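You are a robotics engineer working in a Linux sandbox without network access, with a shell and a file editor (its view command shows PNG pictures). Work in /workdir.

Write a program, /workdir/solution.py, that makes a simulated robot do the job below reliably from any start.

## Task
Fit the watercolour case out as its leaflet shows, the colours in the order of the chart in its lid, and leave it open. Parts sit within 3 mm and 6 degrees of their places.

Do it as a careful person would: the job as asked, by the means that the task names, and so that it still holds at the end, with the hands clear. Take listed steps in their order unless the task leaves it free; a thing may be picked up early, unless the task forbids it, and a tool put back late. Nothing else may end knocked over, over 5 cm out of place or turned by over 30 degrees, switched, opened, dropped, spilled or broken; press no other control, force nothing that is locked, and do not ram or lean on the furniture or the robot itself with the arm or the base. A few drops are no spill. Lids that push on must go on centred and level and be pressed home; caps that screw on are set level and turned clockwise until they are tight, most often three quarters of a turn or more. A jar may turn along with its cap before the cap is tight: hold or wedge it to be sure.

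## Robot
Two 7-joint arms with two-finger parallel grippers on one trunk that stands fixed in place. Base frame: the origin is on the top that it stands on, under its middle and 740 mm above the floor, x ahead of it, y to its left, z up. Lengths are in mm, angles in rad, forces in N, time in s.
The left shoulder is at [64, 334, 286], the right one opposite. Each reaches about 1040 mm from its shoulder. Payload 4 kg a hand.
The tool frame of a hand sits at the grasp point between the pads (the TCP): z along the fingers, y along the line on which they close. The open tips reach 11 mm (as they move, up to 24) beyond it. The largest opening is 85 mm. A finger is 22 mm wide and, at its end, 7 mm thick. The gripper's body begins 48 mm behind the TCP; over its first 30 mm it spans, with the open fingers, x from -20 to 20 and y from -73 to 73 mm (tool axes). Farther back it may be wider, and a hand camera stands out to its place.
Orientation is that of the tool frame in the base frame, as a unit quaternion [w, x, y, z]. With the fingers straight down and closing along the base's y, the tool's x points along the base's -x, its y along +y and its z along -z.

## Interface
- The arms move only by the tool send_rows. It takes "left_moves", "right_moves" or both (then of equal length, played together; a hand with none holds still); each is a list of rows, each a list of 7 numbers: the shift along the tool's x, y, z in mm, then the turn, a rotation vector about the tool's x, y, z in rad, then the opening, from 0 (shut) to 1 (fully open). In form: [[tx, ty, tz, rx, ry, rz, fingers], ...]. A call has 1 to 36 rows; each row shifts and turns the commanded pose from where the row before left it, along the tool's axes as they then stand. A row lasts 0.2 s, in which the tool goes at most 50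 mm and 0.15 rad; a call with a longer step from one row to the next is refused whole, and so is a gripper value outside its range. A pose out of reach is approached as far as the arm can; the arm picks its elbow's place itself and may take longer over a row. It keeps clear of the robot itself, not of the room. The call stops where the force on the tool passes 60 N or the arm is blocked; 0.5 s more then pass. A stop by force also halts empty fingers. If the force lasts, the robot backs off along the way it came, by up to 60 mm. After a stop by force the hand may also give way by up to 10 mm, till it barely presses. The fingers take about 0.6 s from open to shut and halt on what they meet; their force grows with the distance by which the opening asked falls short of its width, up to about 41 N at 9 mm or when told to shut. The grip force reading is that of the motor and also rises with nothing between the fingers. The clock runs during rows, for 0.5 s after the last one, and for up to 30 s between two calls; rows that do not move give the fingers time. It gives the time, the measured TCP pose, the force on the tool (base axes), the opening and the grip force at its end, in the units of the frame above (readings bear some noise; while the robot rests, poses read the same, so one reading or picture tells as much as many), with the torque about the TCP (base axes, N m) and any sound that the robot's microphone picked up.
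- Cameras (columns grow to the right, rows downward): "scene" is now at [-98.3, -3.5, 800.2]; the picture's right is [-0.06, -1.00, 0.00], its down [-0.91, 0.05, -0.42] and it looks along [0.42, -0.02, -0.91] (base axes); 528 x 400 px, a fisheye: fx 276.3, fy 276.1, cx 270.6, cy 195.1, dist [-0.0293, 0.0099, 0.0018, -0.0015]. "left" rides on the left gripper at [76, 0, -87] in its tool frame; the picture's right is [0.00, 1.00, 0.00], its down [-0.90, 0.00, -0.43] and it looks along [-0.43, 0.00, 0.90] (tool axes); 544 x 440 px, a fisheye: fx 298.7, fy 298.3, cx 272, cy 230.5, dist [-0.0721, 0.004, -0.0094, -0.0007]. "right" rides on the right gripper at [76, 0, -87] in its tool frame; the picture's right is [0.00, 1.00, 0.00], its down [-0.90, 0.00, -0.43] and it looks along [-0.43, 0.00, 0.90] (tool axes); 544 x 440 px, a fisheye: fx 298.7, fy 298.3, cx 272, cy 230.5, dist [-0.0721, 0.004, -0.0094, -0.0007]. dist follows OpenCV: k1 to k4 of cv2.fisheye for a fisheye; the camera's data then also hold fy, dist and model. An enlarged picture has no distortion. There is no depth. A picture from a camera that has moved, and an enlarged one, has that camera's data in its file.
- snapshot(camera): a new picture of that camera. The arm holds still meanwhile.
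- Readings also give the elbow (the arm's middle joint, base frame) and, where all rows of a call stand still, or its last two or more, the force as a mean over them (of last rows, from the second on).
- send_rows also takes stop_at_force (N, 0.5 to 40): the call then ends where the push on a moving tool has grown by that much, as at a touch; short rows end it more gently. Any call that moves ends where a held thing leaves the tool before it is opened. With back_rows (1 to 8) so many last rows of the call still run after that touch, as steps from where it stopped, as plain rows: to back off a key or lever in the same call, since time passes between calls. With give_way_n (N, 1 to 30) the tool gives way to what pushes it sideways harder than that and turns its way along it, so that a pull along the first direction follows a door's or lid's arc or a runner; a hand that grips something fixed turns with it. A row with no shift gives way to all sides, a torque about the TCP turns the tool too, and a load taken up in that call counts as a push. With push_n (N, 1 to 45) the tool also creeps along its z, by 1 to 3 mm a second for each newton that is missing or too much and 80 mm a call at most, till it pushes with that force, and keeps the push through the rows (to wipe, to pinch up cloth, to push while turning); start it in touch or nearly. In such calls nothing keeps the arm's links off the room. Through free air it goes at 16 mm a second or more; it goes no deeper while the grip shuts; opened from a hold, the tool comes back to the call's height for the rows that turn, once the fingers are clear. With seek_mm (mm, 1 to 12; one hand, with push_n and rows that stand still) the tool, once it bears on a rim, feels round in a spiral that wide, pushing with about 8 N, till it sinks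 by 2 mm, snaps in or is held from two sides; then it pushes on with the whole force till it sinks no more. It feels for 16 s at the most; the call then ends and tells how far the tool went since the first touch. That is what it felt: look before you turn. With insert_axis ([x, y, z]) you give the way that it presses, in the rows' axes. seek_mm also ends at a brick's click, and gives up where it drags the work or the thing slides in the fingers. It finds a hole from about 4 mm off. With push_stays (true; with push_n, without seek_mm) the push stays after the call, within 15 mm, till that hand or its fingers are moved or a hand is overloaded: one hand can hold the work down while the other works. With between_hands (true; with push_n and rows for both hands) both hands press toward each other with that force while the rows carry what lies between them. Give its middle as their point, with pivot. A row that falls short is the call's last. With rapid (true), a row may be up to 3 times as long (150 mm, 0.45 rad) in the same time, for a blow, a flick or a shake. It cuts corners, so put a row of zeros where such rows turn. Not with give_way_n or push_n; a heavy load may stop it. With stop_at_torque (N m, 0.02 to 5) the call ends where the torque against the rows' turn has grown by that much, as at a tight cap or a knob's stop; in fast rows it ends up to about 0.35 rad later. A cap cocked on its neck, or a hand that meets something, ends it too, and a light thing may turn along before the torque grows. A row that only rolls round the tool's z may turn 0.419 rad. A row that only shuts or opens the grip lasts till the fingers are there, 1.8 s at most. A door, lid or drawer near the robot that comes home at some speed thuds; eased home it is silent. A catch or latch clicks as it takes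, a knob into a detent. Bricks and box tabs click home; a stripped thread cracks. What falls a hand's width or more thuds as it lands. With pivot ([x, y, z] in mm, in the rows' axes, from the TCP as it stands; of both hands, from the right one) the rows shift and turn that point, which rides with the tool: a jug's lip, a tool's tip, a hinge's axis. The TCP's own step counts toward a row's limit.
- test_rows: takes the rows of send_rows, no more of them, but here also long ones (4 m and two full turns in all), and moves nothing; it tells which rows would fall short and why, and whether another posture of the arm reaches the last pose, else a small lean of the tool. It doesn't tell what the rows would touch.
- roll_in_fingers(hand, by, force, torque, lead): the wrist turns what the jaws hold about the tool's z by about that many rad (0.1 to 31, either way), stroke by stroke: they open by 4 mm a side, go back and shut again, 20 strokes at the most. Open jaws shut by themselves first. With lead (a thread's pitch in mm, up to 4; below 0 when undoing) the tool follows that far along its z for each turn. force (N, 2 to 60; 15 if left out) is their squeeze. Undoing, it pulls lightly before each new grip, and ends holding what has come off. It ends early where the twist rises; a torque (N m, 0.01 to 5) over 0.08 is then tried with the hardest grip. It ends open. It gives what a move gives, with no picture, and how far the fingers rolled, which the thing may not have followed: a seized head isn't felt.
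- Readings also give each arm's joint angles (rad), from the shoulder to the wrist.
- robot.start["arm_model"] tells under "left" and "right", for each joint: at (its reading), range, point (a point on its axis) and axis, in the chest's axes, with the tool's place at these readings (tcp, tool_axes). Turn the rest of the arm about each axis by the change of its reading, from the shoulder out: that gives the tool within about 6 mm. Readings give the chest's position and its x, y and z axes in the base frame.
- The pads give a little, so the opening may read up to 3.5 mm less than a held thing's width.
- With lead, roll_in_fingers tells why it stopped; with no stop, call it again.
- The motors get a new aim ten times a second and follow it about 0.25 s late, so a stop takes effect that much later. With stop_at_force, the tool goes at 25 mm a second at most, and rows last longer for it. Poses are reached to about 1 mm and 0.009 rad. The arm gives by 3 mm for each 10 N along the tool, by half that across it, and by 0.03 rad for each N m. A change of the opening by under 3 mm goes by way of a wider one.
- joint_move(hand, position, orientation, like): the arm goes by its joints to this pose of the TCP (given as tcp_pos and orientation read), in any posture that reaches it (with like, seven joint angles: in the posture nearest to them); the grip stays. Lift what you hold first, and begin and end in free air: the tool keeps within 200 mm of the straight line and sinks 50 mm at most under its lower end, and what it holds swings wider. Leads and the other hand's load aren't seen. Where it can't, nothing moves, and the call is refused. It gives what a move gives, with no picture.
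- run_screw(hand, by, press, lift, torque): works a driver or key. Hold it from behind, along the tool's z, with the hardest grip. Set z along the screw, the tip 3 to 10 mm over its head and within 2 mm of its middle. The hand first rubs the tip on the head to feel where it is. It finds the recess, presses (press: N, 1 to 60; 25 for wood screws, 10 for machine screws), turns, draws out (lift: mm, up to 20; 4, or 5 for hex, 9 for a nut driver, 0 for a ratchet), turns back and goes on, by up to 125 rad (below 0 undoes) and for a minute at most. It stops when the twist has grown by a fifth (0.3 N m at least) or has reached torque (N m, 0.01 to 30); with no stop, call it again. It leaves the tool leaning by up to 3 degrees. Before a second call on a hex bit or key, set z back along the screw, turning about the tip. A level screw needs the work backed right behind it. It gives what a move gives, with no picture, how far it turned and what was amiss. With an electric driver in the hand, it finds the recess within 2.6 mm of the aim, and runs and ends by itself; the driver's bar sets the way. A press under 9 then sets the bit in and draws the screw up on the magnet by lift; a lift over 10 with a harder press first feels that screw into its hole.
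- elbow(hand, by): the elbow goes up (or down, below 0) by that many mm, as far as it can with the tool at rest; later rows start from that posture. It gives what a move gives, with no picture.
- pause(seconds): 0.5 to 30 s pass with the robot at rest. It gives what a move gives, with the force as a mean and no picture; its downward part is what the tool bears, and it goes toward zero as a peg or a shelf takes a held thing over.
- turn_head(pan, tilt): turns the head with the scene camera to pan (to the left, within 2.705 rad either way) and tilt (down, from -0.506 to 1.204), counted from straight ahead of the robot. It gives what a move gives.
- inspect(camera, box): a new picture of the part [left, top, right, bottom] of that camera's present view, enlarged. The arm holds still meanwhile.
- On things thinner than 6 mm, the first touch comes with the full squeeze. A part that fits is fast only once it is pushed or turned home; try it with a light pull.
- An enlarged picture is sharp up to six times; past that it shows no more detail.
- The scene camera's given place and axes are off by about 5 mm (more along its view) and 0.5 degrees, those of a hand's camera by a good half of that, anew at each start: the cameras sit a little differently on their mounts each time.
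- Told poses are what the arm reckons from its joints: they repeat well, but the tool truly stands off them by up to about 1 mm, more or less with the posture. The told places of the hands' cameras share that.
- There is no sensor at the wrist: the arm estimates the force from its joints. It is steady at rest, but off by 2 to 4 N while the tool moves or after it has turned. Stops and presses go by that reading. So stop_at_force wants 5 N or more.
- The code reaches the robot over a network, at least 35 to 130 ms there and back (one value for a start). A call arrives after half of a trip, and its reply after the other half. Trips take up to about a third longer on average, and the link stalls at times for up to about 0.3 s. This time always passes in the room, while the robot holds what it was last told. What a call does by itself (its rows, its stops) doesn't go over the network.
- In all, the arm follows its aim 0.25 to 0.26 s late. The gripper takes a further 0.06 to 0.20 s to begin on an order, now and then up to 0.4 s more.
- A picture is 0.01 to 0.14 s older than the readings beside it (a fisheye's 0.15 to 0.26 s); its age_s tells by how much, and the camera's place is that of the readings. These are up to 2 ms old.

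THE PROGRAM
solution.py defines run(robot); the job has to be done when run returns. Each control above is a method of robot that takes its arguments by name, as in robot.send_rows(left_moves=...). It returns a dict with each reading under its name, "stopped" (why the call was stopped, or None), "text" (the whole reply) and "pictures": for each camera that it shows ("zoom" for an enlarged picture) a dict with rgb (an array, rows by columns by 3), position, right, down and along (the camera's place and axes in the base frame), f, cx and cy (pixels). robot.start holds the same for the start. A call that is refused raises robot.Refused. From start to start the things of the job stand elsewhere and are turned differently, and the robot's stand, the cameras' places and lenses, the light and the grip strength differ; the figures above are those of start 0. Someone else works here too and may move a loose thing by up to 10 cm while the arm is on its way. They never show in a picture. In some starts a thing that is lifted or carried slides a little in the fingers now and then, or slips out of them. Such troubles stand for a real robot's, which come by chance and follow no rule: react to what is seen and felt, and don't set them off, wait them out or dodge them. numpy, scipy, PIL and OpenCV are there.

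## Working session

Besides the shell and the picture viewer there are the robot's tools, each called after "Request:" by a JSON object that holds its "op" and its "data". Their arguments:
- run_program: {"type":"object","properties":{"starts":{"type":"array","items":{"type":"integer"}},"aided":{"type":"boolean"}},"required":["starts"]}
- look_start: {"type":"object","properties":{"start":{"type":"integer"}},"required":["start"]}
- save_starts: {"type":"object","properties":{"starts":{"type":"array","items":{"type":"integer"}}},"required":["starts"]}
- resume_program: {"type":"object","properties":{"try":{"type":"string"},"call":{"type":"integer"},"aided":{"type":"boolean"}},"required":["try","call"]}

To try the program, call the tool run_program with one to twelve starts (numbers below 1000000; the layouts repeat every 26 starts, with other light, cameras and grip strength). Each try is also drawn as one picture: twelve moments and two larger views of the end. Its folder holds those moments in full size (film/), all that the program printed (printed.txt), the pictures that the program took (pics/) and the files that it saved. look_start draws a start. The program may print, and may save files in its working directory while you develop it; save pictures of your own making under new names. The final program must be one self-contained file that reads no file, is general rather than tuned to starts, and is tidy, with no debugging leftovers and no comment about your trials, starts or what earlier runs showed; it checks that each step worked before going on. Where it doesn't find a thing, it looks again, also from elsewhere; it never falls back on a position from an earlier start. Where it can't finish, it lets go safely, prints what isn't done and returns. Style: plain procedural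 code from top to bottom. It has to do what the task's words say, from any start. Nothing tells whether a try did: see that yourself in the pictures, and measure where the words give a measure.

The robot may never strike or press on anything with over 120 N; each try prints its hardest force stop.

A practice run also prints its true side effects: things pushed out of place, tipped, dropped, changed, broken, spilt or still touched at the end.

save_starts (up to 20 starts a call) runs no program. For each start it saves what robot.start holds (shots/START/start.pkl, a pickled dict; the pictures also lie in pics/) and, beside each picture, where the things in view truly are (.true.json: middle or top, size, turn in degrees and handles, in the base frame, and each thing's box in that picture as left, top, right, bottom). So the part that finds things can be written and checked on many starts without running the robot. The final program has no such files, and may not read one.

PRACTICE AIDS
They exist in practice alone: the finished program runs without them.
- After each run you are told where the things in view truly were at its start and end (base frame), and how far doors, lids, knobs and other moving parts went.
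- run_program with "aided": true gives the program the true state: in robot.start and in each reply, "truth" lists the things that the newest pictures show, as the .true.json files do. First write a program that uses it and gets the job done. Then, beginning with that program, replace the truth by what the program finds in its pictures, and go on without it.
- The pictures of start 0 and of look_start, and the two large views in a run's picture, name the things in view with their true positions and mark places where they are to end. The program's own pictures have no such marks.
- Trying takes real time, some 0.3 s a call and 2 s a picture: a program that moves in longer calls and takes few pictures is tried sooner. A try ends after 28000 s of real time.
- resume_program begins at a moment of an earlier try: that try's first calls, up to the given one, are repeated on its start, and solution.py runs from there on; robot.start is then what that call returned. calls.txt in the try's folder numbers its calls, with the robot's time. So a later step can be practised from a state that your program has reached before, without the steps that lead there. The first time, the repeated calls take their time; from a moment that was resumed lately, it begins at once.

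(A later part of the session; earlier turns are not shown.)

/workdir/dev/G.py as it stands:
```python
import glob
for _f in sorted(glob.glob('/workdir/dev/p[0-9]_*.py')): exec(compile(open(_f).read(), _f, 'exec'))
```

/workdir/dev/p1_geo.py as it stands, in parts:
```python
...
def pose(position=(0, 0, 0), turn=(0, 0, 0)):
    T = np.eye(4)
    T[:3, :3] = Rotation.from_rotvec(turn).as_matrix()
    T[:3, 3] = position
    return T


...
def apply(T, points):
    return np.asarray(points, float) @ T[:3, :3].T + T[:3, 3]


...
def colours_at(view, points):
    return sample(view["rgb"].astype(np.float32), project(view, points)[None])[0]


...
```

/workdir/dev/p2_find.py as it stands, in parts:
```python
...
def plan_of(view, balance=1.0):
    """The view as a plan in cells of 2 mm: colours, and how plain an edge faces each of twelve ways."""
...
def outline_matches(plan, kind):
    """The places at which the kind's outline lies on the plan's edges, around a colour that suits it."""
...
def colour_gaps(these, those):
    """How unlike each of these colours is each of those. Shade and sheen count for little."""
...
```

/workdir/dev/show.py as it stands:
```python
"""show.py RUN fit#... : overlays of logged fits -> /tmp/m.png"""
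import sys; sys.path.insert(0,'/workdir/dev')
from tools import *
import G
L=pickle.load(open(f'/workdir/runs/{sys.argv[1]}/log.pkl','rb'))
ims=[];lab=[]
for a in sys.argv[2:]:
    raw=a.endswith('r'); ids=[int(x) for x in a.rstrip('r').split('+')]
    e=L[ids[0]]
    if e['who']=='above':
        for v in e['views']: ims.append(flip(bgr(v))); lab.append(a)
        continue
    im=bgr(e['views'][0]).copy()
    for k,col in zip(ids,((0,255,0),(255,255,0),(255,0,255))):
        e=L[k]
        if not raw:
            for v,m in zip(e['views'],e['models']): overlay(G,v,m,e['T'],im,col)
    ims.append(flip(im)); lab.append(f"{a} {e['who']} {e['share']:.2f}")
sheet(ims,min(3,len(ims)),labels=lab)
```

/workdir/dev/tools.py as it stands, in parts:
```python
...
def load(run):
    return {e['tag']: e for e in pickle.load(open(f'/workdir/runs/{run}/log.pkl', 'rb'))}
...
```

Request:
{"op": "run_program", "data": {"starts": [28,29,30,31,32,33]}}

```text
start 28: the program ran to its end; ended at 381 s after 303 calls; force stops 0; side effects: none; picture: runs/028_start28/film.png
truly, at the start (base frame, mm): pan rail middle [466.0, -425.0, 15.0], turned 90.0 degrees; pan rail middle [466.0, -235.0, 15.0], turned 90.0 degrees; watercolour block middle [391.0, -80.0, 17.0], turned 90.0 degrees; watercolour block middle [311.0, -500.0, 17.0], turned 96.0 degrees; watercolour block middle [311.0, -160.0, 17.0], turned 85.0 degrees; watercolour block middle [391.0, -580.0, 17.0], turned 88.0 degrees; watercolour block middle [311.0, -580.0, 17.0], turned 97.0 degrees; watercolour block middle [391.0, -160.0, 17.0], turned 86.0 degrees; watercolour block middle [391.0, -500.0, 17.0], turned 86.0 degrees; watercolour block middle [311.0, -80.0, 17.0], turned 97.0 degrees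; mixing well middle [231.0, -160.0, 18.0], turned 90.0 degrees; brass dipper middle [231.0, -80.0, 22.0], turned 90.0 degrees; travel brush middle [235.0, -545.0, 23.0], turned 90.0 degrees; painting t-shirt middle [362.0, -774.0, 38.0], its own corners (two of the hem, then the upper outer ends) [[370.0, -854.0, 6.0], [358.0, -782.0, 5.0], [460.0, -725.0, 5.0], [286.0, -829.0, 5.0]], the middle of its top edge [386.0, -687.0, 12.0], 20% lying open; empty paint tube middle [261.0, 98.0, 45.0], turned 90.0 degrees; basket middle [371.0, -778.0, 35.0], turned 0.0 degrees
truly, at the end (base frame, mm): pan rail middle [278.0, -359.0, 21.0], turned 90.0 degrees; pan rail middle [355.0, -359.0, 21.0], turned 90.0 degrees; watercolour block middle [278.0, -412.0, 27.0], turned 90.0 degrees; watercolour block middle [279.0, -377.0, 27.0], turned 89.0 degrees; watercolour block middle [279.0, -341.0, 27.0], turned 90.0 degrees; watercolour block middle [279.0, -305.0, 27.0], turned 90.0 degrees; watercolour block middle [355.0, -413.0, 27.0], turned 90.0 degrees; watercolour block middle [355.0, -377.0, 27.0], turned 90.0 degrees; watercolour block middle [356.0, -341.0, 27.0], turned 90.0 degrees; watercolour block middle [355.0, -305.0, 27.0], turned 90.0 degrees; mixing well middle [352.0, -249.0, 24.0], turned 90.0 degrees; brass dipper middle [280.0, -250.0, 28.0], turned 90.0 degrees; travel brush middle [316.0, -360.0, 32.0], turned 90.0 degrees; watercolour case lid middle [205.0, -329.0, 88.0], turned to 105.0 degrees (shut 0.0, open 105.0); watercolour case middle [317.0, -329.0, 22.0], turned 90.0 degrees; paint box board middle [351.0, -330.0, 13.0], turned 90.0 degrees
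truly, parts that move: watercolour case lid turns from 0 (shut) to 105 (open) degrees: 105 at the start, 105 to 105 on the way, 105 at the end
The case is fitted out and stands open.

start 29: the program ran to its end; ended at 337 s after 275 calls; force stops 0; side effects: none; picture: runs/028_start29/film.png
truly, at the start (base frame, mm): pan rail middle [466.0, -425.0, 15.0], turned 90.0 degrees; pan rail middle [466.0, -235.0, 15.0], turned 90.0 degrees; watercolour block middle [391.0, -80.0, 17.0], turned 90.0 degrees; watercolour block middle [311.0, -500.0, 17.0], turned 96.0 degrees; watercolour block middle [311.0, -160.0, 17.0], turned 85.0 degrees; watercolour block middle [391.0, -580.0, 17.0], turned 88.0 degrees; watercolour block middle [311.0, -580.0, 17.0], turned 97.0 degrees; watercolour block middle [391.0, -160.0, 17.0], turned 86.0 degrees; watercolour block middle [391.0, -500.0, 17.0], turned 86.0 degrees; watercolour block middle [311.0, -80.0, 17.0], turned 97.0 degrees; mixing well middle [231.0, -160.0, 18.0], turned 90.0 degrees; brass dipper middle [231.0, -80.0, 22.0], turned 90.0 degrees; travel brush middle [236.0, -545.0, 23.0], turned 90.0 degrees; empty paint tube middle [261.0, 98.0, 45.0], turned 90.0 degrees; brass nozzle middle [261.0, 158.0, 29.0], turned 90.0 degrees; watercolour case lid middle [204.0, -330.0, 89.0], turned to 105.0 degrees (shut 0.0, open 105.0)
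truly, at the end (base frame, mm): pan rail middle [278.0, -359.0, 21.0], turned 89.0 degrees; pan rail middle [355.0, -360.0, 21.0], turned 90.0 degrees; watercolour block middle [277.0, -413.0, 27.0], turned 89.0 degrees; watercolour block middle [277.0, -377.0, 27.0], turned 90.0 degrees; watercolour block middle [278.0, -341.0, 27.0], turned 89.0 degrees; watercolour block middle [279.0, -305.0, 27.0], turned 89.0 degrees; watercolour block middle [355.0, -414.0, 27.0], turned 90.0 degrees; watercolour block middle [355.0, -377.0, 27.0], turned 90.0 degrees; watercolour block middle [355.0, -342.0, 27.0], turned 89.0 degrees; watercolour block middle [355.0, -305.0, 27.0], turned 90.0 degrees; mixing well middle [352.0, -251.0, 24.0], turned 120.0 degrees; brass dipper middle [280.0, -250.0, 28.0], turned 90.0 degrees; travel brush middle [315.0, -360.0, 32.0], turned 89.0 degrees; watercolour case lid middle [204.0, -330.0, 88.0], turned to 105.0 degrees (shut 0.0, open 105.0); watercolour case middle [316.0, -331.0, 22.0], turned 89.0 degrees; paint box board middle [351.0, -330.0, 13.0], turned 90.0 degrees
truly, parts that move: watercolour case lid turns from 0 (shut) to 105 (open) degrees: 105 at the start, 105 to 105 on the way, 105 at the end
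check failed brush 3.5
The case is fitted out and stands open.

start 30: the program ran to its end; ended at 391 s after 297 calls; force stops 0; side effects: none; picture: runs/028_start30/film.png
truly, at the start (base frame, mm): pan rail middle [466.0, -375.0, 15.0], turned 90.0 degrees; pan rail middle [466.0, -185.0, 15.0], turned 90.0 degrees; watercolour block middle [391.0, -30.0, 17.0], turned 90.0 degrees; watercolour block middle [311.0, -450.0, 17.0], turned 96.0 degrees; watercolour block middle [311.0, -110.0, 17.0], turned 85.0 degrees; watercolour block middle [391.0, -530.0, 17.0], turned 88.0 degrees; watercolour block middle [311.0, -530.0, 17.0], turned 97.0 degrees; watercolour block middle [391.0, -110.0, 17.0], turned 86.0 degrees; watercolour block middle [391.0, -450.0, 17.0], turned 86.0 degrees; watercolour block middle [311.0, -30.0, 17.0], turned 97.0 degrees; mixing well middle [231.0, -110.0, 18.0], turned 90.0 degrees; brass dipper middle [231.0, -30.0, 22.0], turned 90.0 degrees; travel brush middle [235.0, -495.0, 23.0], turned 90.0 degrees; painting t-shirt middle [362.0, -724.0, 38.0], its own corners (two of the hem, then the upper outer ends) [[370.0, -804.0, 6.0], [358.0, -732.0, 5.0], [460.0, -675.0, 5.0], [286.0, -779.0, 5.0]], the middle of its top edge [386.0, -637.0, 12.0], 20% lying open; basket middle [371.0, -728.0, 35.0], turned 0.0 degrees; paint box board middle [351.0, -280.0, 13.0], turned 90.0 degrees
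truly, at the end (base frame, mm): pan rail middle [354.0, -311.0, 21.0], turned 89.0 degrees; pan rail middle [276.0, -310.0, 21.0], turned 89.0 degrees; watercolour block middle [275.0, -364.0, 27.0], turned 89.0 degrees; watercolour block middle [276.0, -328.0, 27.0], turned 90.0 degrees; watercolour block middle [276.0, -292.0, 27.0], turned 89.0 degrees; watercolour block middle [276.0, -256.0, 27.0], turned 90.0 degrees; watercolour block middle [354.0, -365.0, 27.0], turned 90.0 degrees; watercolour block middle [355.0, -329.0, 27.0], turned 89.0 degrees; watercolour block middle [355.0, -293.0, 27.0], turned 89.0 degrees; watercolour block middle [355.0, -257.0, 27.0], turned 90.0 degrees; mixing well middle [352.0, -201.0, 24.0], turned 89.0 degrees; brass dipper middle [280.0, -200.0, 28.0], turned 94.0 degrees; travel brush middle [316.0, -310.0, 32.0], turned 89.0 degrees; watercolour case lid middle [204.0, -280.0, 88.0], turned to 105.0 degrees (shut 0.0, open 105.0); watercolour case middle [316.0, -281.0, 22.0], turned 89.0 degrees; paint box board middle [351.0, -280.0, 13.0], turned 90.0 degrees
truly, parts that move: watercolour case lid turns from 0 (shut) to 105 (open) degrees: 105 at the start, 105 to 105 on the way, 105 at the end
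not down colour 1 of the chart 102.5
The case is fitted out and stands open.

start 31: the program ran to its end; ended at 330 s after 268 calls; force stops 0; side effects: none; picture: runs/028_start31/film.png
truly, at the start (base frame, mm): pan rail middle [466.0, -425.0, 15.0], turned 90.0 degrees; pan rail middle [466.0, -235.0, 15.0], turned 90.0 degrees; watercolour block middle [391.0, -80.0, 17.0], turned 90.0 degrees; watercolour block middle [311.0, -500.0, 17.0], turned 96.0 degrees; watercolour block middle [311.0, -160.0, 17.0], turned 85.0 degrees; watercolour block middle [391.0, -580.0, 17.0], turned 88.0 degrees; watercolour block middle [311.0, -580.0, 17.0], turned 97.0 degrees; watercolour block middle [391.0, -160.0, 17.0], turned 86.0 degrees; watercolour block middle [391.0, -500.0, 17.0], turned 86.0 degrees; watercolour block middle [311.0, -80.0, 17.0], turned 97.0 degrees; mixing well middle [231.0, -160.0, 18.0], turned 90.0 degrees; brass dipper middle [231.0, -80.0, 22.0], turned 90.0 degrees; travel brush middle [236.0, -545.0, 23.0], turned 90.0 degrees; paint box board middle [351.0, -330.0, 13.0], turned 90.0 degrees; watercolour case lid middle [204.0, -330.0, 89.0], turned to 105.0 degrees (shut 0.0, open 105.0); watercolour case middle [316.0, -330.0, 22.0], turned 90.0 degrees
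truly, at the end (base frame, mm): pan rail middle [277.0, -357.0, 21.0], turned 90.0 degrees; pan rail middle [354.0, -358.0, 21.0], turned 90.0 degrees; watercolour block middle [278.0, -411.0, 27.0], turned 90.0 degrees; watercolour block middle [278.0, -375.0, 27.0], turned 90.0 degrees; watercolour block middle [278.0, -339.0, 27.0], turned 90.0 degrees; watercolour block middle [278.0, -304.0, 27.0], turned 90.0 degrees; watercolour block middle [354.0, -412.0, 27.0], turned 90.0 degrees; watercolour block middle [354.0, -376.0, 27.0], turned 90.0 degrees; watercolour block middle [355.0, -340.0, 27.0], turned 90.0 degrees; watercolour block middle [354.0, -303.0, 27.0], turned 90.0 degrees; mixing well middle [351.0, -248.0, 24.0], turned 90.0 degrees; brass dipper middle [279.0, -248.0, 28.0], turned 90.0 degrees; travel brush middle [315.0, -358.0, 32.0], turned 90.0 degrees; watercolour case lid middle [204.0, -328.0, 88.0], turned to 105.0 degrees (shut 0.0, open 105.0); watercolour case middle [316.0, -328.0, 22.0], turned 90.0 degrees; paint box board middle [351.0, -330.0, 13.0], turned 90.0 degrees
truly, parts that move: watercolour case lid turns from 0 (shut) to 105 (open) degrees: 105 at the start, 105 to 105 on the way, 105 at the end
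check failed brush 3.5
The case is fitted out and stands open.

start 32: the program ran to its end; ended at 418 s after 339 calls; force stops 0; side effects: none; picture: runs/028_start32/film.png
truly, at the start (base frame, mm): pan rail middle [466.0, -425.0, 15.0], turned 90.0 degrees; pan rail middle [466.0, -235.0, 15.0], turned 90.0 degrees; watercolour block middle [391.0, -80.0, 17.0], turned 90.0 degrees; watercolour block middle [311.0, -500.0, 17.0], turned 96.0 degrees; watercolour block middle [311.0, -160.0, 17.0], turned 85.0 degrees; watercolour block middle [391.0, -580.0, 17.0], turned 88.0 degrees; watercolour block middle [311.0, -580.0, 17.0], turned 97.0 degrees; watercolour block middle [391.0, -160.0, 17.0], turned 86.0 degrees; watercolour block middle [391.0, -500.0, 17.0], turned 86.0 degrees; watercolour block middle [311.0, -80.0, 17.0], turned 97.0 degrees; mixing well middle [231.0, -160.0, 18.0], turned 90.0 degrees; brass dipper middle [231.0, -80.0, 22.0], turned 90.0 degrees; travel brush middle [236.0, -545.0, 23.0], turned 90.0 degrees; painting t-shirt middle [362.0, -774.0, 38.0], its own corners (two of the hem, then the upper outer ends) [[370.0, -854.0, 6.0], [359.0, -782.0, 5.0], [460.0, -725.0, 5.0], [286.0, -829.0, 5.0]], the middle of its top edge [386.0, -686.0, 12.0], 20% lying open; basket middle [371.0, -778.0, 35.0], turned 0.0 degrees; empty paint tube middle [261.0, 98.0, 45.0], turned 90.0 degrees
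truly, at the end (base frame, mm): pan rail middle [278.0, -358.0, 21.0], turned 90.0 degrees; pan rail middle [356.0, -359.0, 21.0], turned 90.0 degrees; watercolour block middle [279.0, -412.0, 27.0], turned 90.0 degrees; watercolour block middle [279.0, -375.0, 27.0], turned 90.0 degrees; watercolour block middle [278.0, -340.0, 27.0], turned 89.0 degrees; watercolour block middle [279.0, -304.0, 27.0], turned 90.0 degrees; watercolour block middle [356.0, -413.0, 27.0], turned 90.0 degrees; watercolour block middle [357.0, -376.0, 27.0], turned 90.0 degrees; watercolour block middle [357.0, -340.0, 27.0], turned 90.0 degrees; watercolour block middle [356.0, -305.0, 27.0], turned 90.0 degrees; mixing well middle [353.0, -249.0, 24.0], turned 90.0 degrees; brass dipper middle [281.0, -249.0, 28.0], turned 90.0 degrees; travel brush middle [317.0, -358.0, 32.0], turned 90.0 degrees; watercolour case lid middle [205.0, -329.0, 88.0], turned to 105.0 degrees (shut 0.0, open 105.0); watercolour case middle [317.0, -329.0, 22.0], turned 90.0 degrees; paint box board middle [351.0, -330.0, 13.0], turned 90.0 degrees
truly, parts that move: watercolour case lid turns from 0 (shut) to 105 (open) degrees: 105 at the start, 105 to 105 on the way, 105 at the end
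pick failed colour 8 of the chart 248.2
The case is fitted out and stands open.

start 33: the program ran to its end; ended at 369 s after 297 calls; force stops 0; side effects: none; picture: runs/028_start33/film.png
truly, at the start (base frame, mm): pan rail middle [466.0, -425.0, 15.0], turned 90.0 degrees; pan rail middle [466.0, -235.0, 15.0], turned 90.0 degrees; watercolour block middle [391.0, -80.0, 17.0], turned 90.0 degrees; watercolour block middle [311.0, -500.0, 17.0], turned 96.0 degrees; watercolour block middle [311.0, -160.0, 17.0], turned 85.0 degrees; watercolour block middle [391.0, -580.0, 17.0], turned 88.0 degrees; watercolour block middle [311.0, -580.0, 17.0], turned 97.0 degrees; watercolour block middle [391.0, -160.0, 17.0], turned 86.0 degrees; watercolour block middle [391.0, -500.0, 17.0], turned 86.0 degrees; watercolour block middle [311.0, -80.0, 17.0], turned 97.0 degrees; mixing well middle [231.0, -160.0, 18.0], turned 90.0 degrees; brass dipper middle [231.0, -80.0, 22.0], turned 90.0 degrees; travel brush middle [236.0, -545.0, 23.0], turned 90.0 degrees; painting t-shirt middle [362.0, -774.0, 38.0], its own corners (two of the hem, then the upper outer ends) [[370.0, -854.0, 6.0], [359.0, -782.0, 5.0], [460.0, -725.0, 5.0], [286.0, -829.0, 5.0]], the middle of its top edge [386.0, -686.0, 12.0], 20% lying open; basket middle [371.0, -778.0, 35.0], turned 0.0 degrees; paint box board middle [351.0, -330.0, 13.0], turned 90.0 degrees
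truly, at the end (base frame, mm): pan rail middle [276.0, -357.0, 21.0], turned 90.0 degrees; pan rail middle [354.0, -358.0, 21.0], turned 90.0 degrees; watercolour block middle [275.0, -411.0, 27.0], turned 90.0 degrees; watercolour block middle [275.0, -375.0, 27.0], turned 91.0 degrees; watercolour block middle [275.0, -339.0, 27.0], turned 90.0 degrees; watercolour block middle [275.0, -303.0, 27.0], turned 90.0 degrees; watercolour block middle [353.0, -412.0, 27.0], turned 90.0 degrees; watercolour block middle [354.0, -376.0, 27.0], turned 89.0 degrees; watercolour block middle [353.0, -340.0, 27.0], turned 90.0 degrees; watercolour block middle [354.0, -304.0, 27.0], turned 90.0 degrees; mixing well middle [350.0, -249.0, 24.0], turned 90.0 degrees; brass dipper middle [279.0, -249.0, 28.0], turned 89.0 degrees; travel brush middle [315.0, -358.0, 32.0], turned 89.0 degrees; watercolour case lid middle [203.0, -328.0, 88.0], turned to 105.0 degrees (shut 0.0, open 105.0); watercolour case middle [315.0, -329.0, 22.0], turned 90.0 degrees; paint box board middle [351.0, -330.0, 13.0], turned 90.0 degrees
truly, parts that move: watercolour case lid turns from 0 (shut) to 105 (open) degrees: 105 at the start, 105 to 105 on the way, 105 at the end
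pick failed front rail 53.4
The case is fitted out and stands open.
```

```bash
cd /workdir/dev; mkdir -p ../keep/v028; cp p*.py ../keep/v028/; python3 stats.py 028; grep -h "grip yaw" ../runs/028_start{28,29}/trace.txt
```

```text
028_start28 HELD colour 2 of the chart #31 [ 0.87 -0.06  1.13 -0.05 -0.17  0.02]; HELD brush #99 [ 0.06 -0.17 -1.72  0.01 -2.99 -0.28]
028_start29 HELD colour 2 of the chart #31 [ 0.21 -0.34 -1.68 -0.15  0.17 -0.42]; HELD brush #99 [ 0.41 -0.24 -1.08  0.   -1.38 -0.08]
028_start30 HELD colour 1 of the chart #23 [-0.12  0.45  2.36  0.01  0.72 -0.02]; feel colour 1 ; HELD colour 7 of the chart #72 [ 0.03 -0.67 -1.1  -0.22 -0.82 -0.2 ]; HELD colour 8 of the chart #80 [-0.09 -0.59  1.02 -0.16 -0.08 -0.07]; HELD brush #100 [-0.1   0.16 -1.13 -0.   -1.19  0.02]
028_start31 
028_start32 survey; survey; survey
028_start33 survey
calibrate_camera-       n=  6 share min 0.86 (028_start28#0) med 0.88 mean [-0.15 -0.49 -0.15  0.12 -0.04 -0.03] max [5.01 1.64 5.82 0.32 0.13 0.16]
case_in         -       n= 10 share min 0.84 (028_start29#2) med 0.88 mean [ 0.05  0.02 -0.02  0.06 -0.03  0.  ] max [0.86 1.07 0.91 0.16 0.34 0.22]
examine         -       n= 36 share min 0.17 (028_start28#9) med 0.69 mean [-3.72 -3.4  -4.52  2.69 -0.37  0.05] max [11.74  9.78 15.3  15.25  7.84  2.01]
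examine         colour  n= 30 share min 0.28 (028_start32#92) med 0.44 mean [ 0.74 -0.27 -1.53 -0.96  1.39  1.28] max [ 8.74 11.72 13.95 24.19 21.94  8.9 ]
examine         rail    n=  6 share min 0.18 (028_start33#24) med 0.79 mean [-0.97 -1.76 -4.23  1.56 -5.72  0.54] max [13.54  3.54 11.72  9.62 40.87  3.46]
over_block      brush   n= 96 share min 0.57 (028_start29#114) med 0.89 mean [ 0.04 -0.67  1.33  0.47  0.12 -0.13] max [1.44 1.77 3.3  1.95 1.25 1.31]
over_brush      brush   n= 12 share min 0.53 (028_start31#162) med 0.64 mean [-0.01  0.61  0.1  -0.02 -0.42 -0.36] max [1.08 1.34 1.66 0.06 1.38 1.58]
over_dipper     brush   n= 12 share min 0.65 (028_start29#152) med 0.76 mean [-0.43  0.26 -0.22  0.35  0.48  0.  ] max [0.87 1.14 1.17 0.55 0.77 0.  ]
over_well       brush   n= 12 share min 0.82 (028_start28#156) med 0.90 mean [ 0.39  0.01  0.14  0.   -0.13  0.  ] max [1.17 0.65 0.52 0.36 0.35 0.  ]
read_chart      -       n=  6 share min 0.99 (028_start29#3) med 1.00 mean [-0.06 -0.01  0.18 -0.05  0.   -0.02] max [0.75 0.2  1.16 0.19 0.16 0.1 ]
sight_held      brush   n=  6 share min 0.76 (028_start28#99) med 0.95 mean [ 0.06 -0.19 -0.79  0.   -1.18 -0.11] max [0.41 0.59 1.72 0.01 2.99 0.28]
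sight_held      colour  n= 97 share min 0.75 (028_start31#55) med 0.90 mean [-0.06 -0.02 -0.13 -0.04  0.23  0.03] max [0.87 0.79 2.36 0.22 1.06 0.79]
sight_held      dipper  n= 12 share min 0.79 (028_start29#89) med 0.85 mean [-0.06  0.05 -0.04 -0.02  0.37  0.  ] max [0.81 0.78 0.48 0.33 0.77 0.  ]
sight_held      rail    n= 24 share min 0.63 (028_start29#17) med 0.85 mean [ 0.04  0.02 -0.03 -0.02 -0.03  0.03] max [0.33 0.39 0.34 0.19 0.45 0.26]
sight_held      well    n= 12 share min 0.80 (028_start29#93) med 0.87 mean [-0.    0.02  0.05  0.02  0.31  0.  ] max [0.6  0.28 0.59 0.24 0.73 0.  ]
sight_part      brush   n=  6 share min 0.88 (028_start29#98) med 0.94 mean [ 0.08 -1.14  0.08  0.    0.04  0.43] max [1.1  2.25 0.35 0.   0.07 0.58]
sight_part      colour  n= 49 share min 0.05 (028_start32#78) med 0.93 mean [ 0.04  0.04  0.35  0.   -0.05  1.84] max [2.44 4.78 1.   0.01 0.13 5.89]
sight_part      dipper  n=  6 share min 0.87 (028_start29#86) med 0.91 mean [-0.24 -0.19  0.01  0.04  0.2   0.  ] max [1.64 1.6  0.81 0.1  0.26 0.  ]
sight_part      rail    n= 13 share min 0.44 (028_start33#16) med 0.88 mean [ 0.48 -0.39  0.09 -0.05 -0.09 -0.01] max [6.74 6.35 0.59 0.16 0.25 1.66]
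sight_part      well    n=  6 share min 0.82 (028_start31#92) med 0.85 mean [ 0.34  0.1   0.21 -0.01  0.03  0.  ] max [1.55 2.49 0.57 0.06 0.06 0.  ]
sight_place     brush   n=240 share min 0.59 (028_start33#118) med 0.73 mean [-0.02 -0.02  0.01 -0.07 -0.04  0.01] max [1.32 1.36 0.09 0.51 0.26 0.51]
sight_place     colour  n=192 share min 0.58 (028_start28#67) med 0.75 mean [ 0.03 -0.01  0.    0.   -0.04 -0.  ] max [1.48 0.86 0.09 0.34 0.28 0.56]
sight_place     dipper  n= 12 share min 0.70 (028_start28#90) med 0.77 mean [ 0.11  0.12  0.    0.04 -0.05  0.  ] max [0.48 0.59 0.   0.14 0.09 0.26]
sight_place     rail    n= 24 share min 0.66 (028_start29#20) med 0.93 mean [-0.12  0.03  0.02 -0.01 -0.05 -0.06] max [3.29 1.99 0.51 0.12 0.39 0.47]
sight_place     well    n= 12 share min 0.69 (028_start28#96) med 0.88 mean [-0.1  -0.09  0.    0.04  0.07 -0.07] max [0.74 0.41 0.   0.08 0.17 0.33]
sits_in_place   brush   n=  6 share min 0.81 (028_start31#102) med 0.84 mean [ 0.12  0.48  1.17 -0.04 -0.76 -0.11] max [0.84 0.99 1.48 0.05 1.02 0.54]
sits_in_place   colour  n= 48 share min 0.93 (028_start31#61) med 0.99 mean [ 0.43 -0.6   0.92 -0.14 -0.25  0.12] max [1.04 1.14 1.5  0.4  0.65 0.74]
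sits_in_place   dipper  n=  6 share min 0.80 (028_start29#91) med 0.86 mean [ 0.13 -0.01  0.38  0.12  0.44  0.  ] max [0.37 0.3  0.58 0.2  0.57 0.  ]
sits_in_place   rail    n= 12 share min 0.82 (028_start29#15) med 0.85 mean [ 0.31 -0.1   0.3  -0.04 -0.16  0.14] max [0.72 0.72 0.5  0.25 0.4  0.32]
sits_in_place   well    n=  6 share min 0.84 (028_start29#97) med 0.90 mean [ 0.37 -0.26  0.34 -0.19  0.26  0.  ] max [0.52 0.61 0.58 0.36 0.44 0.  ]
rail by the hinge grip yaw 0 lean 0.07 off 0.0
front rail grip yaw 0 lean -0.0 off 0.0
colour 1 of the chart grip yaw 91 lean -0.0 off 0.0
colour 2 of the chart grip yaw 91 lean -0.0 off 0.0
colour 3 of the chart grip yaw 85 lean -0.0 off 0.0
colour 4 of the chart grip yaw 85 lean -0.0 off 0.0
colour 5 of the chart grip yaw 98 lean -0.0 off 0.0
colour 6 of the chart grip yaw 85 lean -0.0 off 0.0
colour 7 of the chart grip yaw 85 lean -0.0 off 0.0
colour 8 of the chart grip yaw 91 lean -0.0 off 0.0
dipper grip yaw 0 lean -0.0 off 0.0
well grip yaw 90 lean 0.07 off 0.0
brush grip yaw 90 lean -0.07 off 0.0
rail by the hinge grip yaw 0 lean 0.07 off 0.0
front rail grip yaw 0 lean -0.0 off 0.0
colour 1 of the chart grip yaw 91 lean -0.0 off 0.0
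colour 2 of the chart grip yaw 91 lean -0.0 off 0.0
colour 3 of the chart grip yaw 85 lean -0.0 off 0.0
colour 4 of the chart grip yaw 91 lean -0.0 off 0.0
colour 5 of the chart grip yaw 91 lean -0.0 off 0.0
colour 6 of the chart grip yaw 85 lean -0.0 off 0.0
colour 7 of the chart grip yaw 85 lean -0.0 off 0.0
colour 8 of the chart grip yaw 91 lean -0.0 off 0.0
dipper grip yaw 0 lean 0.07 off 0.0
well grip yaw 60 lean -0.0 off 0.0
brush grip yaw 90 lean -0.07 off 0.0
```

View /workdir/runs/028_start29/film.png

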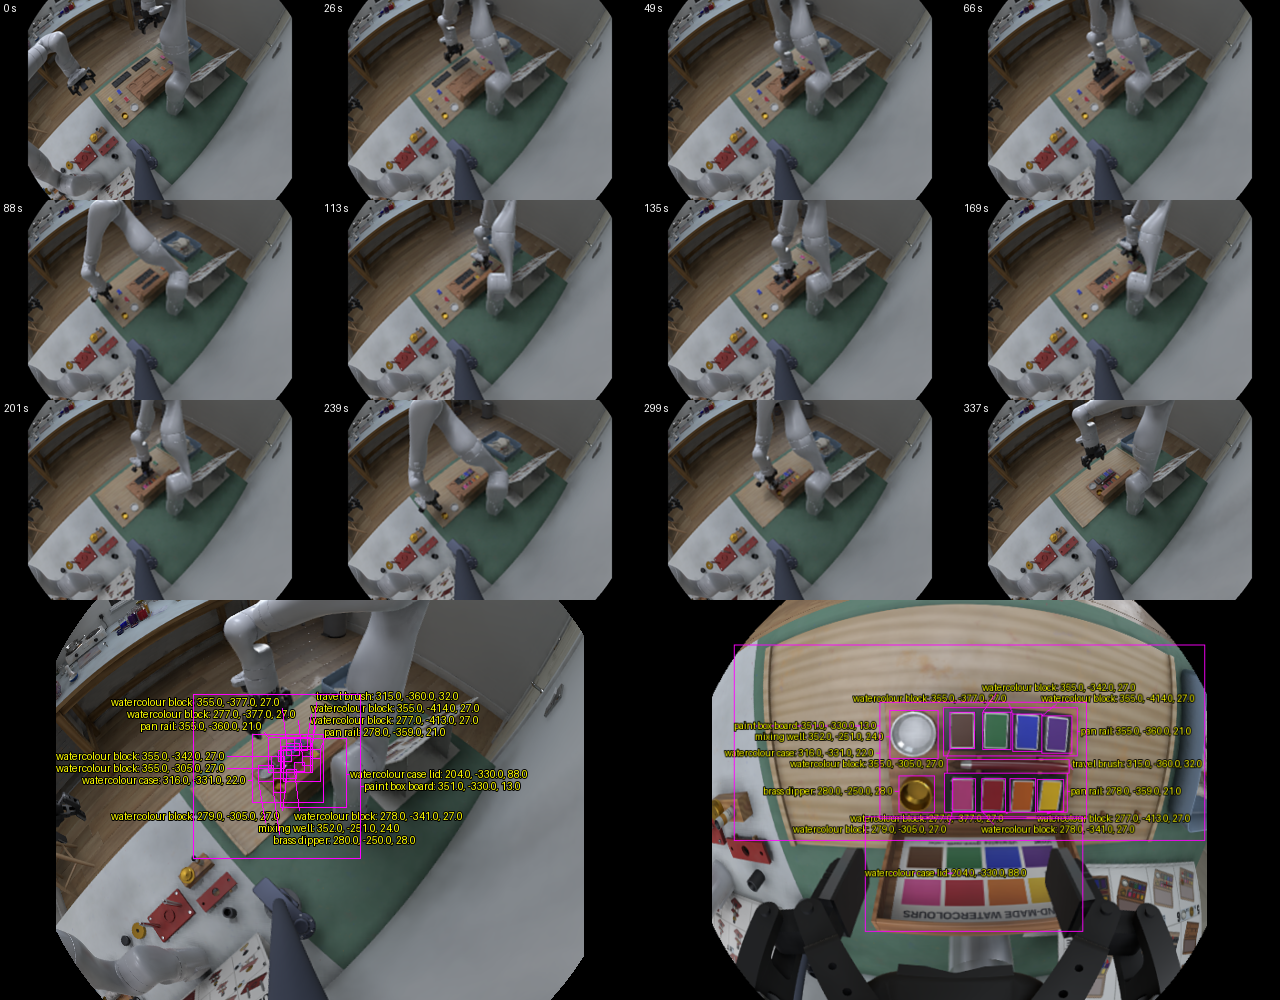

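```bash
cd /workdir/dev; grep -A48 -m1 "^colour 8" ../runs/028_start32/trace.txt | cut -c1-170; python3 show.py 028_start32 78r 79
```

```text
colour 8 of the chart grip yaw 91 lean -0.0 off 0.0
   fit#78 sight_part share 0.05 d [ 0.08  4.78 -0.01  0.    0.    0.6 ]
  part None
   fit#80 case_in share 0.86 d [-0.86 -0.92  0.3   0.03 -0.06 -0.13]
   fit#81 examine share 0.41 d [ 5.11  9.18 -6.85 12.63  0.85  0.07]
   fit#82 examine share 0.55 d [ 8.14 -7.02  9.12 10.02 -0.5   0.79]
   fit#83 examine share 0.84 d [ 3.8  -2.13  4.04 -0.37 -0.12 -1.31]
   fit#84 examine share 0.83 d [-0.38  0.58 -1.96 -0.43 -0.14 -1.3 ]
   fit#85 examine share 0.81 d [-4.55  3.28 -7.95 -0.48 -0.15 -1.3 ]
   fit#86 examine share 0.79 d [ -8.74   5.63 -13.95   0.17  -0.17  -1.31]
   fit#87 examine share 0.44 d [-0.32  1.33  0.63 -5.79  9.04  2.51]
   fit#88 examine share 0.44 d [ 0.91 -0.34  0.78  3.19  3.84 -1.34]
   fit#89 examine share 0.40 d [ -1.1   -4.83  -3.82 -14.2   21.94   2.9 ]
   fit#90 examine share 0.43 d [  0.32 -11.72  -2.72 -24.19  18.89   6.56]
   fit#91 examine share 0.41 d [ 2.45 -6.38 -0.73 23.13  9.16 -8.9 ]
   fit#92 examine share 0.28 d [ 7.83  8.71  6.29  4.74  2.46 -5.33]
   fit#93 examine share 0.37 d [ 1.92 -0.14 -1.62 -2.14  2.81  3.03]
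   fit#94 examine share 0.35 d [-0.8  -0.42  1.38  1.73  7.56  5.27]
   fit#95 examine share 0.33 d [ 0.99 -0.08 -1.27  0.23 -7.73  4.02]
   fit#96 examine share 0.33 d [-1.35 -0.44  0.9  -2.88 -1.15  2.65]
   fit#97 examine share 0.32 d [ -5.22  -8.88   2.17  12.75 -17.06   7.18]
   fit#98 examine share 0.43 d [ -3.05   8.56  -5.05 -14.7   -6.5   -1.86]
SURVEY 0 [ 316.29 -329.05   21.93   -0.13    0.  ] [None, [230, -80, 35], [229, -161, 27], [234, -545, 23]]
   fit#100 case_in share 0.84 d [ 0.09  0.96  0.91 -0.03  0.12 -0.22]
   fit#101 examine share 0.98 d [-2.68 -2.55  6.14  0.08  0.69  5.6 ]
   fit#102 examine share 0.98 d [-0.27 -1.2   0.14  0.07  0.69  5.6 ]
   fit#103 examine share 0.98 d [ 2.13  0.15 -5.85  0.07  0.69  5.6 ]
   fit#104 examine share 0.98 d [  4.53   1.49 -11.84   0.07   0.67   5.6 ]
   fit#105 examine share 0.44 d [ 2.92 -3.15 -3.68 -7.24 10.66  2.91]
   fit#106 examine share 0.40 d [  3.21  -4.73  -2.42 -11.    14.89   0.87]
SURVEY 1 [ 316.   -328.74   21.93   -0.22    0.  ] [[406, -92, 24], None, None, [233, -544, 23]]
colour 8 of the chart grip yaw 97 lean -0.0 off 0.0
   fit#107 sight_part share 0.91 d [-0.33 -0.47  0.3   0.   -0.    0.01]
  part [406.39 -92.21  24.44  96.77   0.  ]
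   settle [-0.15 -0.21  0.1 ] 0.0023 F [-0.1 -0.4 -0.7]
   move lower t 301.0 stopped None guard tcp [406.7 -91.7  40. ] F [ 0.8 -1.1  0.3] w 50.4 []
   lowered to 40.0 short by 0.0
   move pick t 302.0 stopped None  tcp [406.6 -91.8  41.1] F [1.4 0.2 0.7] w 39.9 []
   fit#108 sight_held share 0.90 d [ 0.32 -0.22 -0.09 -0.01  0.77  0.4 ]
   fit#109 sight_place share 0.90 d [ 0.34 -0.33 -0.    0.06 -0.01 -0.11]
   fit#110 sight_place share 0.85 d [-0.05 -0.24 -0.01  0.01  0.01  0.14]
  place [ 354.8  -304.55   33.93   89.81    0.  ]
   move lower t 308.7 stopped None guard tcp [ 354.4 -304.8   59.8] F [ 0.1  0.7 -2. ] w 39.9 []
   lowered to 60.2 short by -0.4
   settle [-0.51  0.5   0.17] -0.0045 F [ 1.7  0.2 -0.5]
   move lower t 314.9 stopped None guard tcp [ 355.3 -304.6   51. ] F [-2.   0.3  5.9] w 39.9 []
   lowered to 49.2 short by 1.8
   fit#111 sight_held share 0.84 d [ 0.03 -0.03 -0.   -0.03  0.06 -0.06]
   down [0.5 0.6 0.5 0.6]
```

View /tmp/m.png

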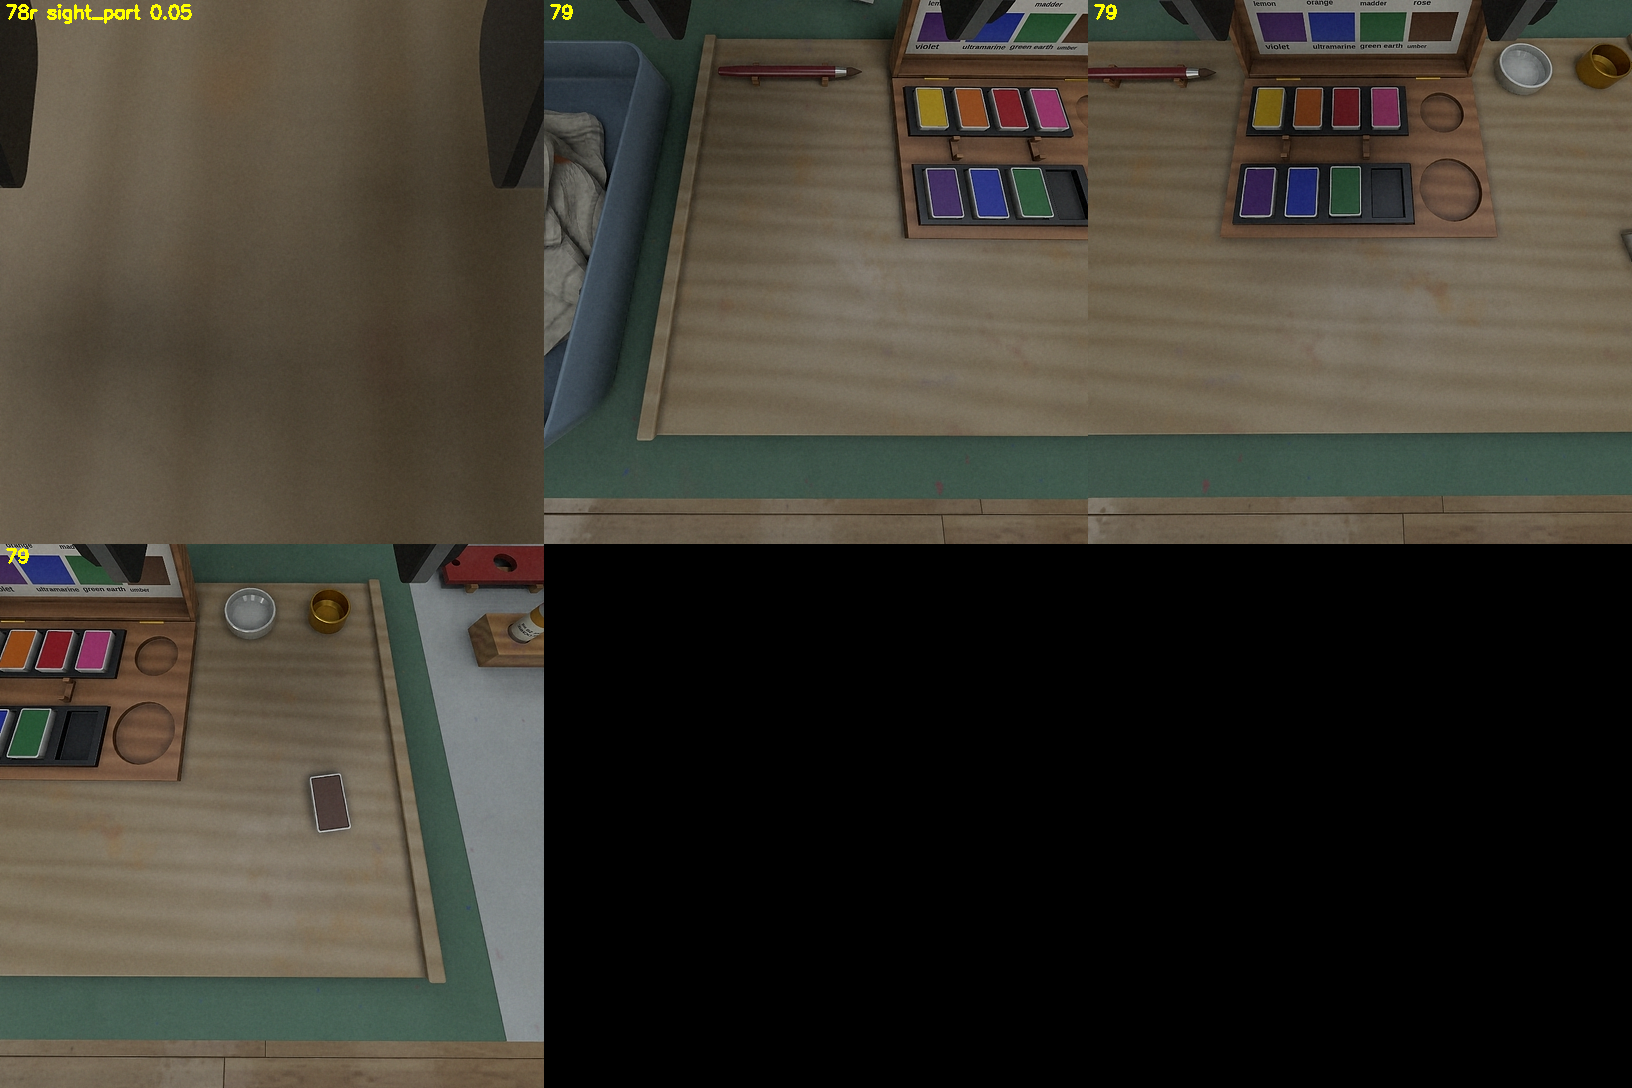

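```bash
cd /workdir/dev; cat > t_marg.py <<'EOF'
from tools import *
import G,glob,warnings; warnings.simplefilter('ignore')
np.set_printoptions(suppress=True,precision=2,linewidth=200)
def balance_of(L):
    e=next(e for e in L if e['who']=='read_chart'); v=e['views'][0]; chart=e['T']
    paper=np.median(G.colours_at(v,G.apply(chart,[(x,y,0) for x in (23,76) for y in (-84,-78,53)])),axis=0)
    patch=np.array([(x,y,0) for x in np.linspace(-10,10,5) for y in np.linspace(-14,14,5)])
    sw=np.array([np.median(G.colours_at(v,G.apply(chart,m+patch)),axis=0) for m in G.SWATCHES])
    b=paper.mean()/paper
    return b,sw*b
if __name__=='__main__':
    L=pickle.load(open('/workdir/runs/028_start32/log.pkl','rb'))
    b,sw=balance_of(L); print(b,sw[7])
    G.looks_like=lambda kind,c,s,u: s>-1
    for k in (1,79,99):
        for v in L[k]['views']:
            p=G.plan_of(v,b)
            for m in G.outline_matches(p,'block'):
                if m.score>0.6:
                    s=(p.eye[2]-G.PLAN_HEIGHT)/(p.eye[2]-24); i,j=np.rint(((m.pose[:2,3]-p.eye[:2])*s+p.eye[:2]-p.corner)/2).astype(int)
                    print(k,m.pose[:2,3].round(),round(float(m.score),2),m.colour,'sat %.2f spread %.3f'%(np.ptp(m.colour)/(m.colour.max()+3),p.spread[i,j]),'gap %.1f'%G.colour_gaps(sw[7],m.colour)[0,0]) if G.colour_gaps(sw[7],m.colour)[0,0]<5 else 0
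EOF
python3 t_marg.py
```

```text
[0.98 0.98 1.04] [56.32 39.86 30.79]
1 [ 310. -500.] 0.8 [129.91  68.02  32.39] sat 0.73 spread 0.018 gap 3.3
1 [ 316. -424.] 0.6 [129.34  98.47  79.13] sat 0.38 spread 0.039 gap 1.6
1 [ 316. -347.] 0.6 [121.75  89.64  69.86] sat 0.42 spread 0.049 gap 1.7
1 [ 316. -309.] 0.61 [118.2   85.45  65.65] sat 0.43 spread 0.050 gap 1.7
1 [ 179. -265.] 0.65 [50.78 35.54 26.04] sat 0.46 spread 0.026 gap 0.2
1 [ 179. -241.] 0.61 [50.36 35.13 25.99] sat 0.46 spread 0.026 gap 0.2
1 [221. -67.] 0.6 [43.26 22.05  2.16] sat 0.89 spread 0.204 gap 1.3
1 [309. -79.] 0.81 [59.71 42.09 33.67] sat 0.42 spread 0.012 gap 0.2
1 [ 311. -500.] 0.8 [118.26  60.1   21.93] sat 0.79 spread 0.007 gap 3.2
1 [ 311. -161.] 0.83 [115.07  36.28  44.03] sat 0.67 spread 0.008 gap 3.7
1 [230. -80.] 0.63 [90.02 63.31 14.53] sat 0.81 spread 0.038 gap 3.1
1 [ 310. -160.] 0.83 [103.15  28.56  35.84] sat 0.70 spread 0.016 gap 3.6
1 [310. -80.] 0.83 [51.4  38.52 34.28] sat 0.31 spread 0.018 gap 1.1
1 [390. -80.] 0.77 [145.07 122.37  48.02] sat 0.66 spread 0.005 gap 4.1
79 [ 263. -435.] 0.63 [65.49 47.47 36.31] sat 0.43 spread 0.309 gap 0.3
79 [ 273. -407.] 0.84 [141.34 117.57  29.68] sat 0.77 spread 0.007 gap 4.4
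79 [ 273. -369.] 0.85 [134.35  71.06  33.36] sat 0.74 spread 0.006 gap 3.4
79 [ 275. -333.] 0.85 [115.36  31.42  39.39] sat 0.71 spread 0.009 gap 3.8
79 [ 316. -736.] 0.63 [50.59 49.78 47.3 ] sat 0.06 spread 0.122 gap 5.0
79 [ 316. -417.] 0.65 [105.51  79.65  64.22] sat 0.38 spread 0.046 gap 1.2
79 [ 316. -379.] 0.64 [97.8  73.45 59.34] sat 0.38 spread 0.054 gap 1.0
79 [ 316. -345.] 0.66 [95.39 69.66 54.02] sat 0.42 spread 0.047 gap 1.2
79 [ 316. -305.] 0.64 [96.37 69.71 53.36] sat 0.43 spread 0.043 gap 1.3
79 [ 348. -433.] 0.63 [49.85 42.78 40.9 ] sat 0.17 spread 0.265 gap 2.5
79 [ 180. -260.] 0.63 [53.64 37.51 27.3 ] sat 0.47 spread 0.027 gap 0.2
79 [ 274. -416.] 0.85 [110.49  89.22  17.9 ] sat 0.82 spread 0.011 gap 4.0
79 [ 274. -378.] 0.85 [97.81 48.73 21.6 ] sat 0.76 spread 0.008 gap 2.7
79 [ 274. -342.] 0.86 [83.7  22.17 28.61] sat 0.71 spread 0.009 gap 3.3
79 [ 318. -344.] 0.6 [66.31 46.98 33.97] sat 0.47 spread 0.034 gap 0.6
79 [ 228. -245.] 0.6 [61.51 43.29 30.52] sat 0.48 spread 0.063 gap 0.6
79 [228. -75.] 0.63 [86.35 61.97 14.64] sat 0.80 spread 0.169 gap 3.1
79 [ 273. -380.] 0.69 [136.96  69.18  23.18] sat 0.81 spread 0.030 gap 3.6
79 [ 273. -348.] 0.88 [116.25  25.22  34.03] sat 0.76 spread 0.007 gap 4.0
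79 [ 317. -338.] 0.65 [92.59 65.23 47.08] sat 0.48 spread 0.045 gap 1.4
79 [ 317. -300.] 0.65 [96.38 68.82 49.91] sat 0.47 spread 0.054 gap 1.5
79 [405. -93.] 0.81 [73.34 59.49 57.92] sat 0.20 spread 0.012 gap 1.7
99 [ 271. -366.] 0.86 [142.21  73.55  27.98] sat 0.79 spread 0.006 gap 3.7
99 [ 275. -404.] 0.64 [152.09 125.26  25.49] sat 0.82 spread 0.006 gap 4.7
99 [ 317. -416.] 0.66 [110.82  81.67  62.26] sat 0.43 spread 0.053 gap 1.6
99 [ 317. -378.] 0.67 [102.13  74.22  55.85] sat 0.44 spread 0.060 gap 1.4
99 [ 319. -727.] 0.6 [63.87 62.91 59.39] sat 0.07 spread 0.061 gap 4.5
99 [ 349. -432.] 0.65 [36.72 31.24 29.57] sat 0.18 spread 0.346 gap 2.9
99 [ 361. -432.] 0.61 [36.29 31.28 30.13] sat 0.16 spread 0.315 gap 3.3
99 [ 375. -747.] 0.61 [101.09  99.84  94.9 ] sat 0.06 spread 0.023 gap 4.0
99 [ 270. -414.] 0.84 [128.82 105.37  20.27] sat 0.82 spread 0.009 gap 4.4
99 [ 272. -374.] 0.85 [126.5   64.69  25.59] sat 0.78 spread 0.009 gap 3.3
99 [ 272. -338.] 0.87 [113.21  26.95  34.85] sat 0.74 spread 0.013 gap 3.9
99 [ 316. -416.] 0.62 [83.88 61.85 46.75] sat 0.43 spread 0.056 gap 0.9
99 [ 316. -344.] 0.66 [86.46 62.23 46.59] sat 0.45 spread 0.036 gap 1.1
99 [ 318. -372.] 0.64 [88.98 65.21 49.8 ] sat 0.43 spread 0.048 gap 1.0
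99 [ 318. -307.] 0.64 [95.64 67.94 51.1 ] sat 0.45 spread 0.051 gap 1.3
99 [ 255. -263.] 0.6 [89.07 62.19 44.12] sat 0.49 spread 0.062 gap 1.4
99 [ 269. -421.] 0.82 [140.56 116.    16.78] sat 0.86 spread 0.007 gap 4.7
99 [ 271. -343.] 0.63 [104.95  22.58  29.14] sat 0.76 spread 0.023 gap 3.8
99 [ 315. -299.] 0.64 [82.91 57.76 41.29] sat 0.48 spread 0.031 gap 1.2
99 [ 317. -409.] 0.64 [97.55 70.27 51.21] sat 0.46 spread 0.063 gap 1.5
99 [ 317. -371.] 0.66 [90.87 64.35 46.27] sat 0.48 spread 0.056 gap 1.4
99 [ 317. -339.] 0.66 [83.28 58.41 41.29] sat 0.49 spread 0.043 gap 1.2
99 [405. -92.] 0.83 [69.57 53.3  48.97] sat 0.28 spread 0.009 gap 0.9
```

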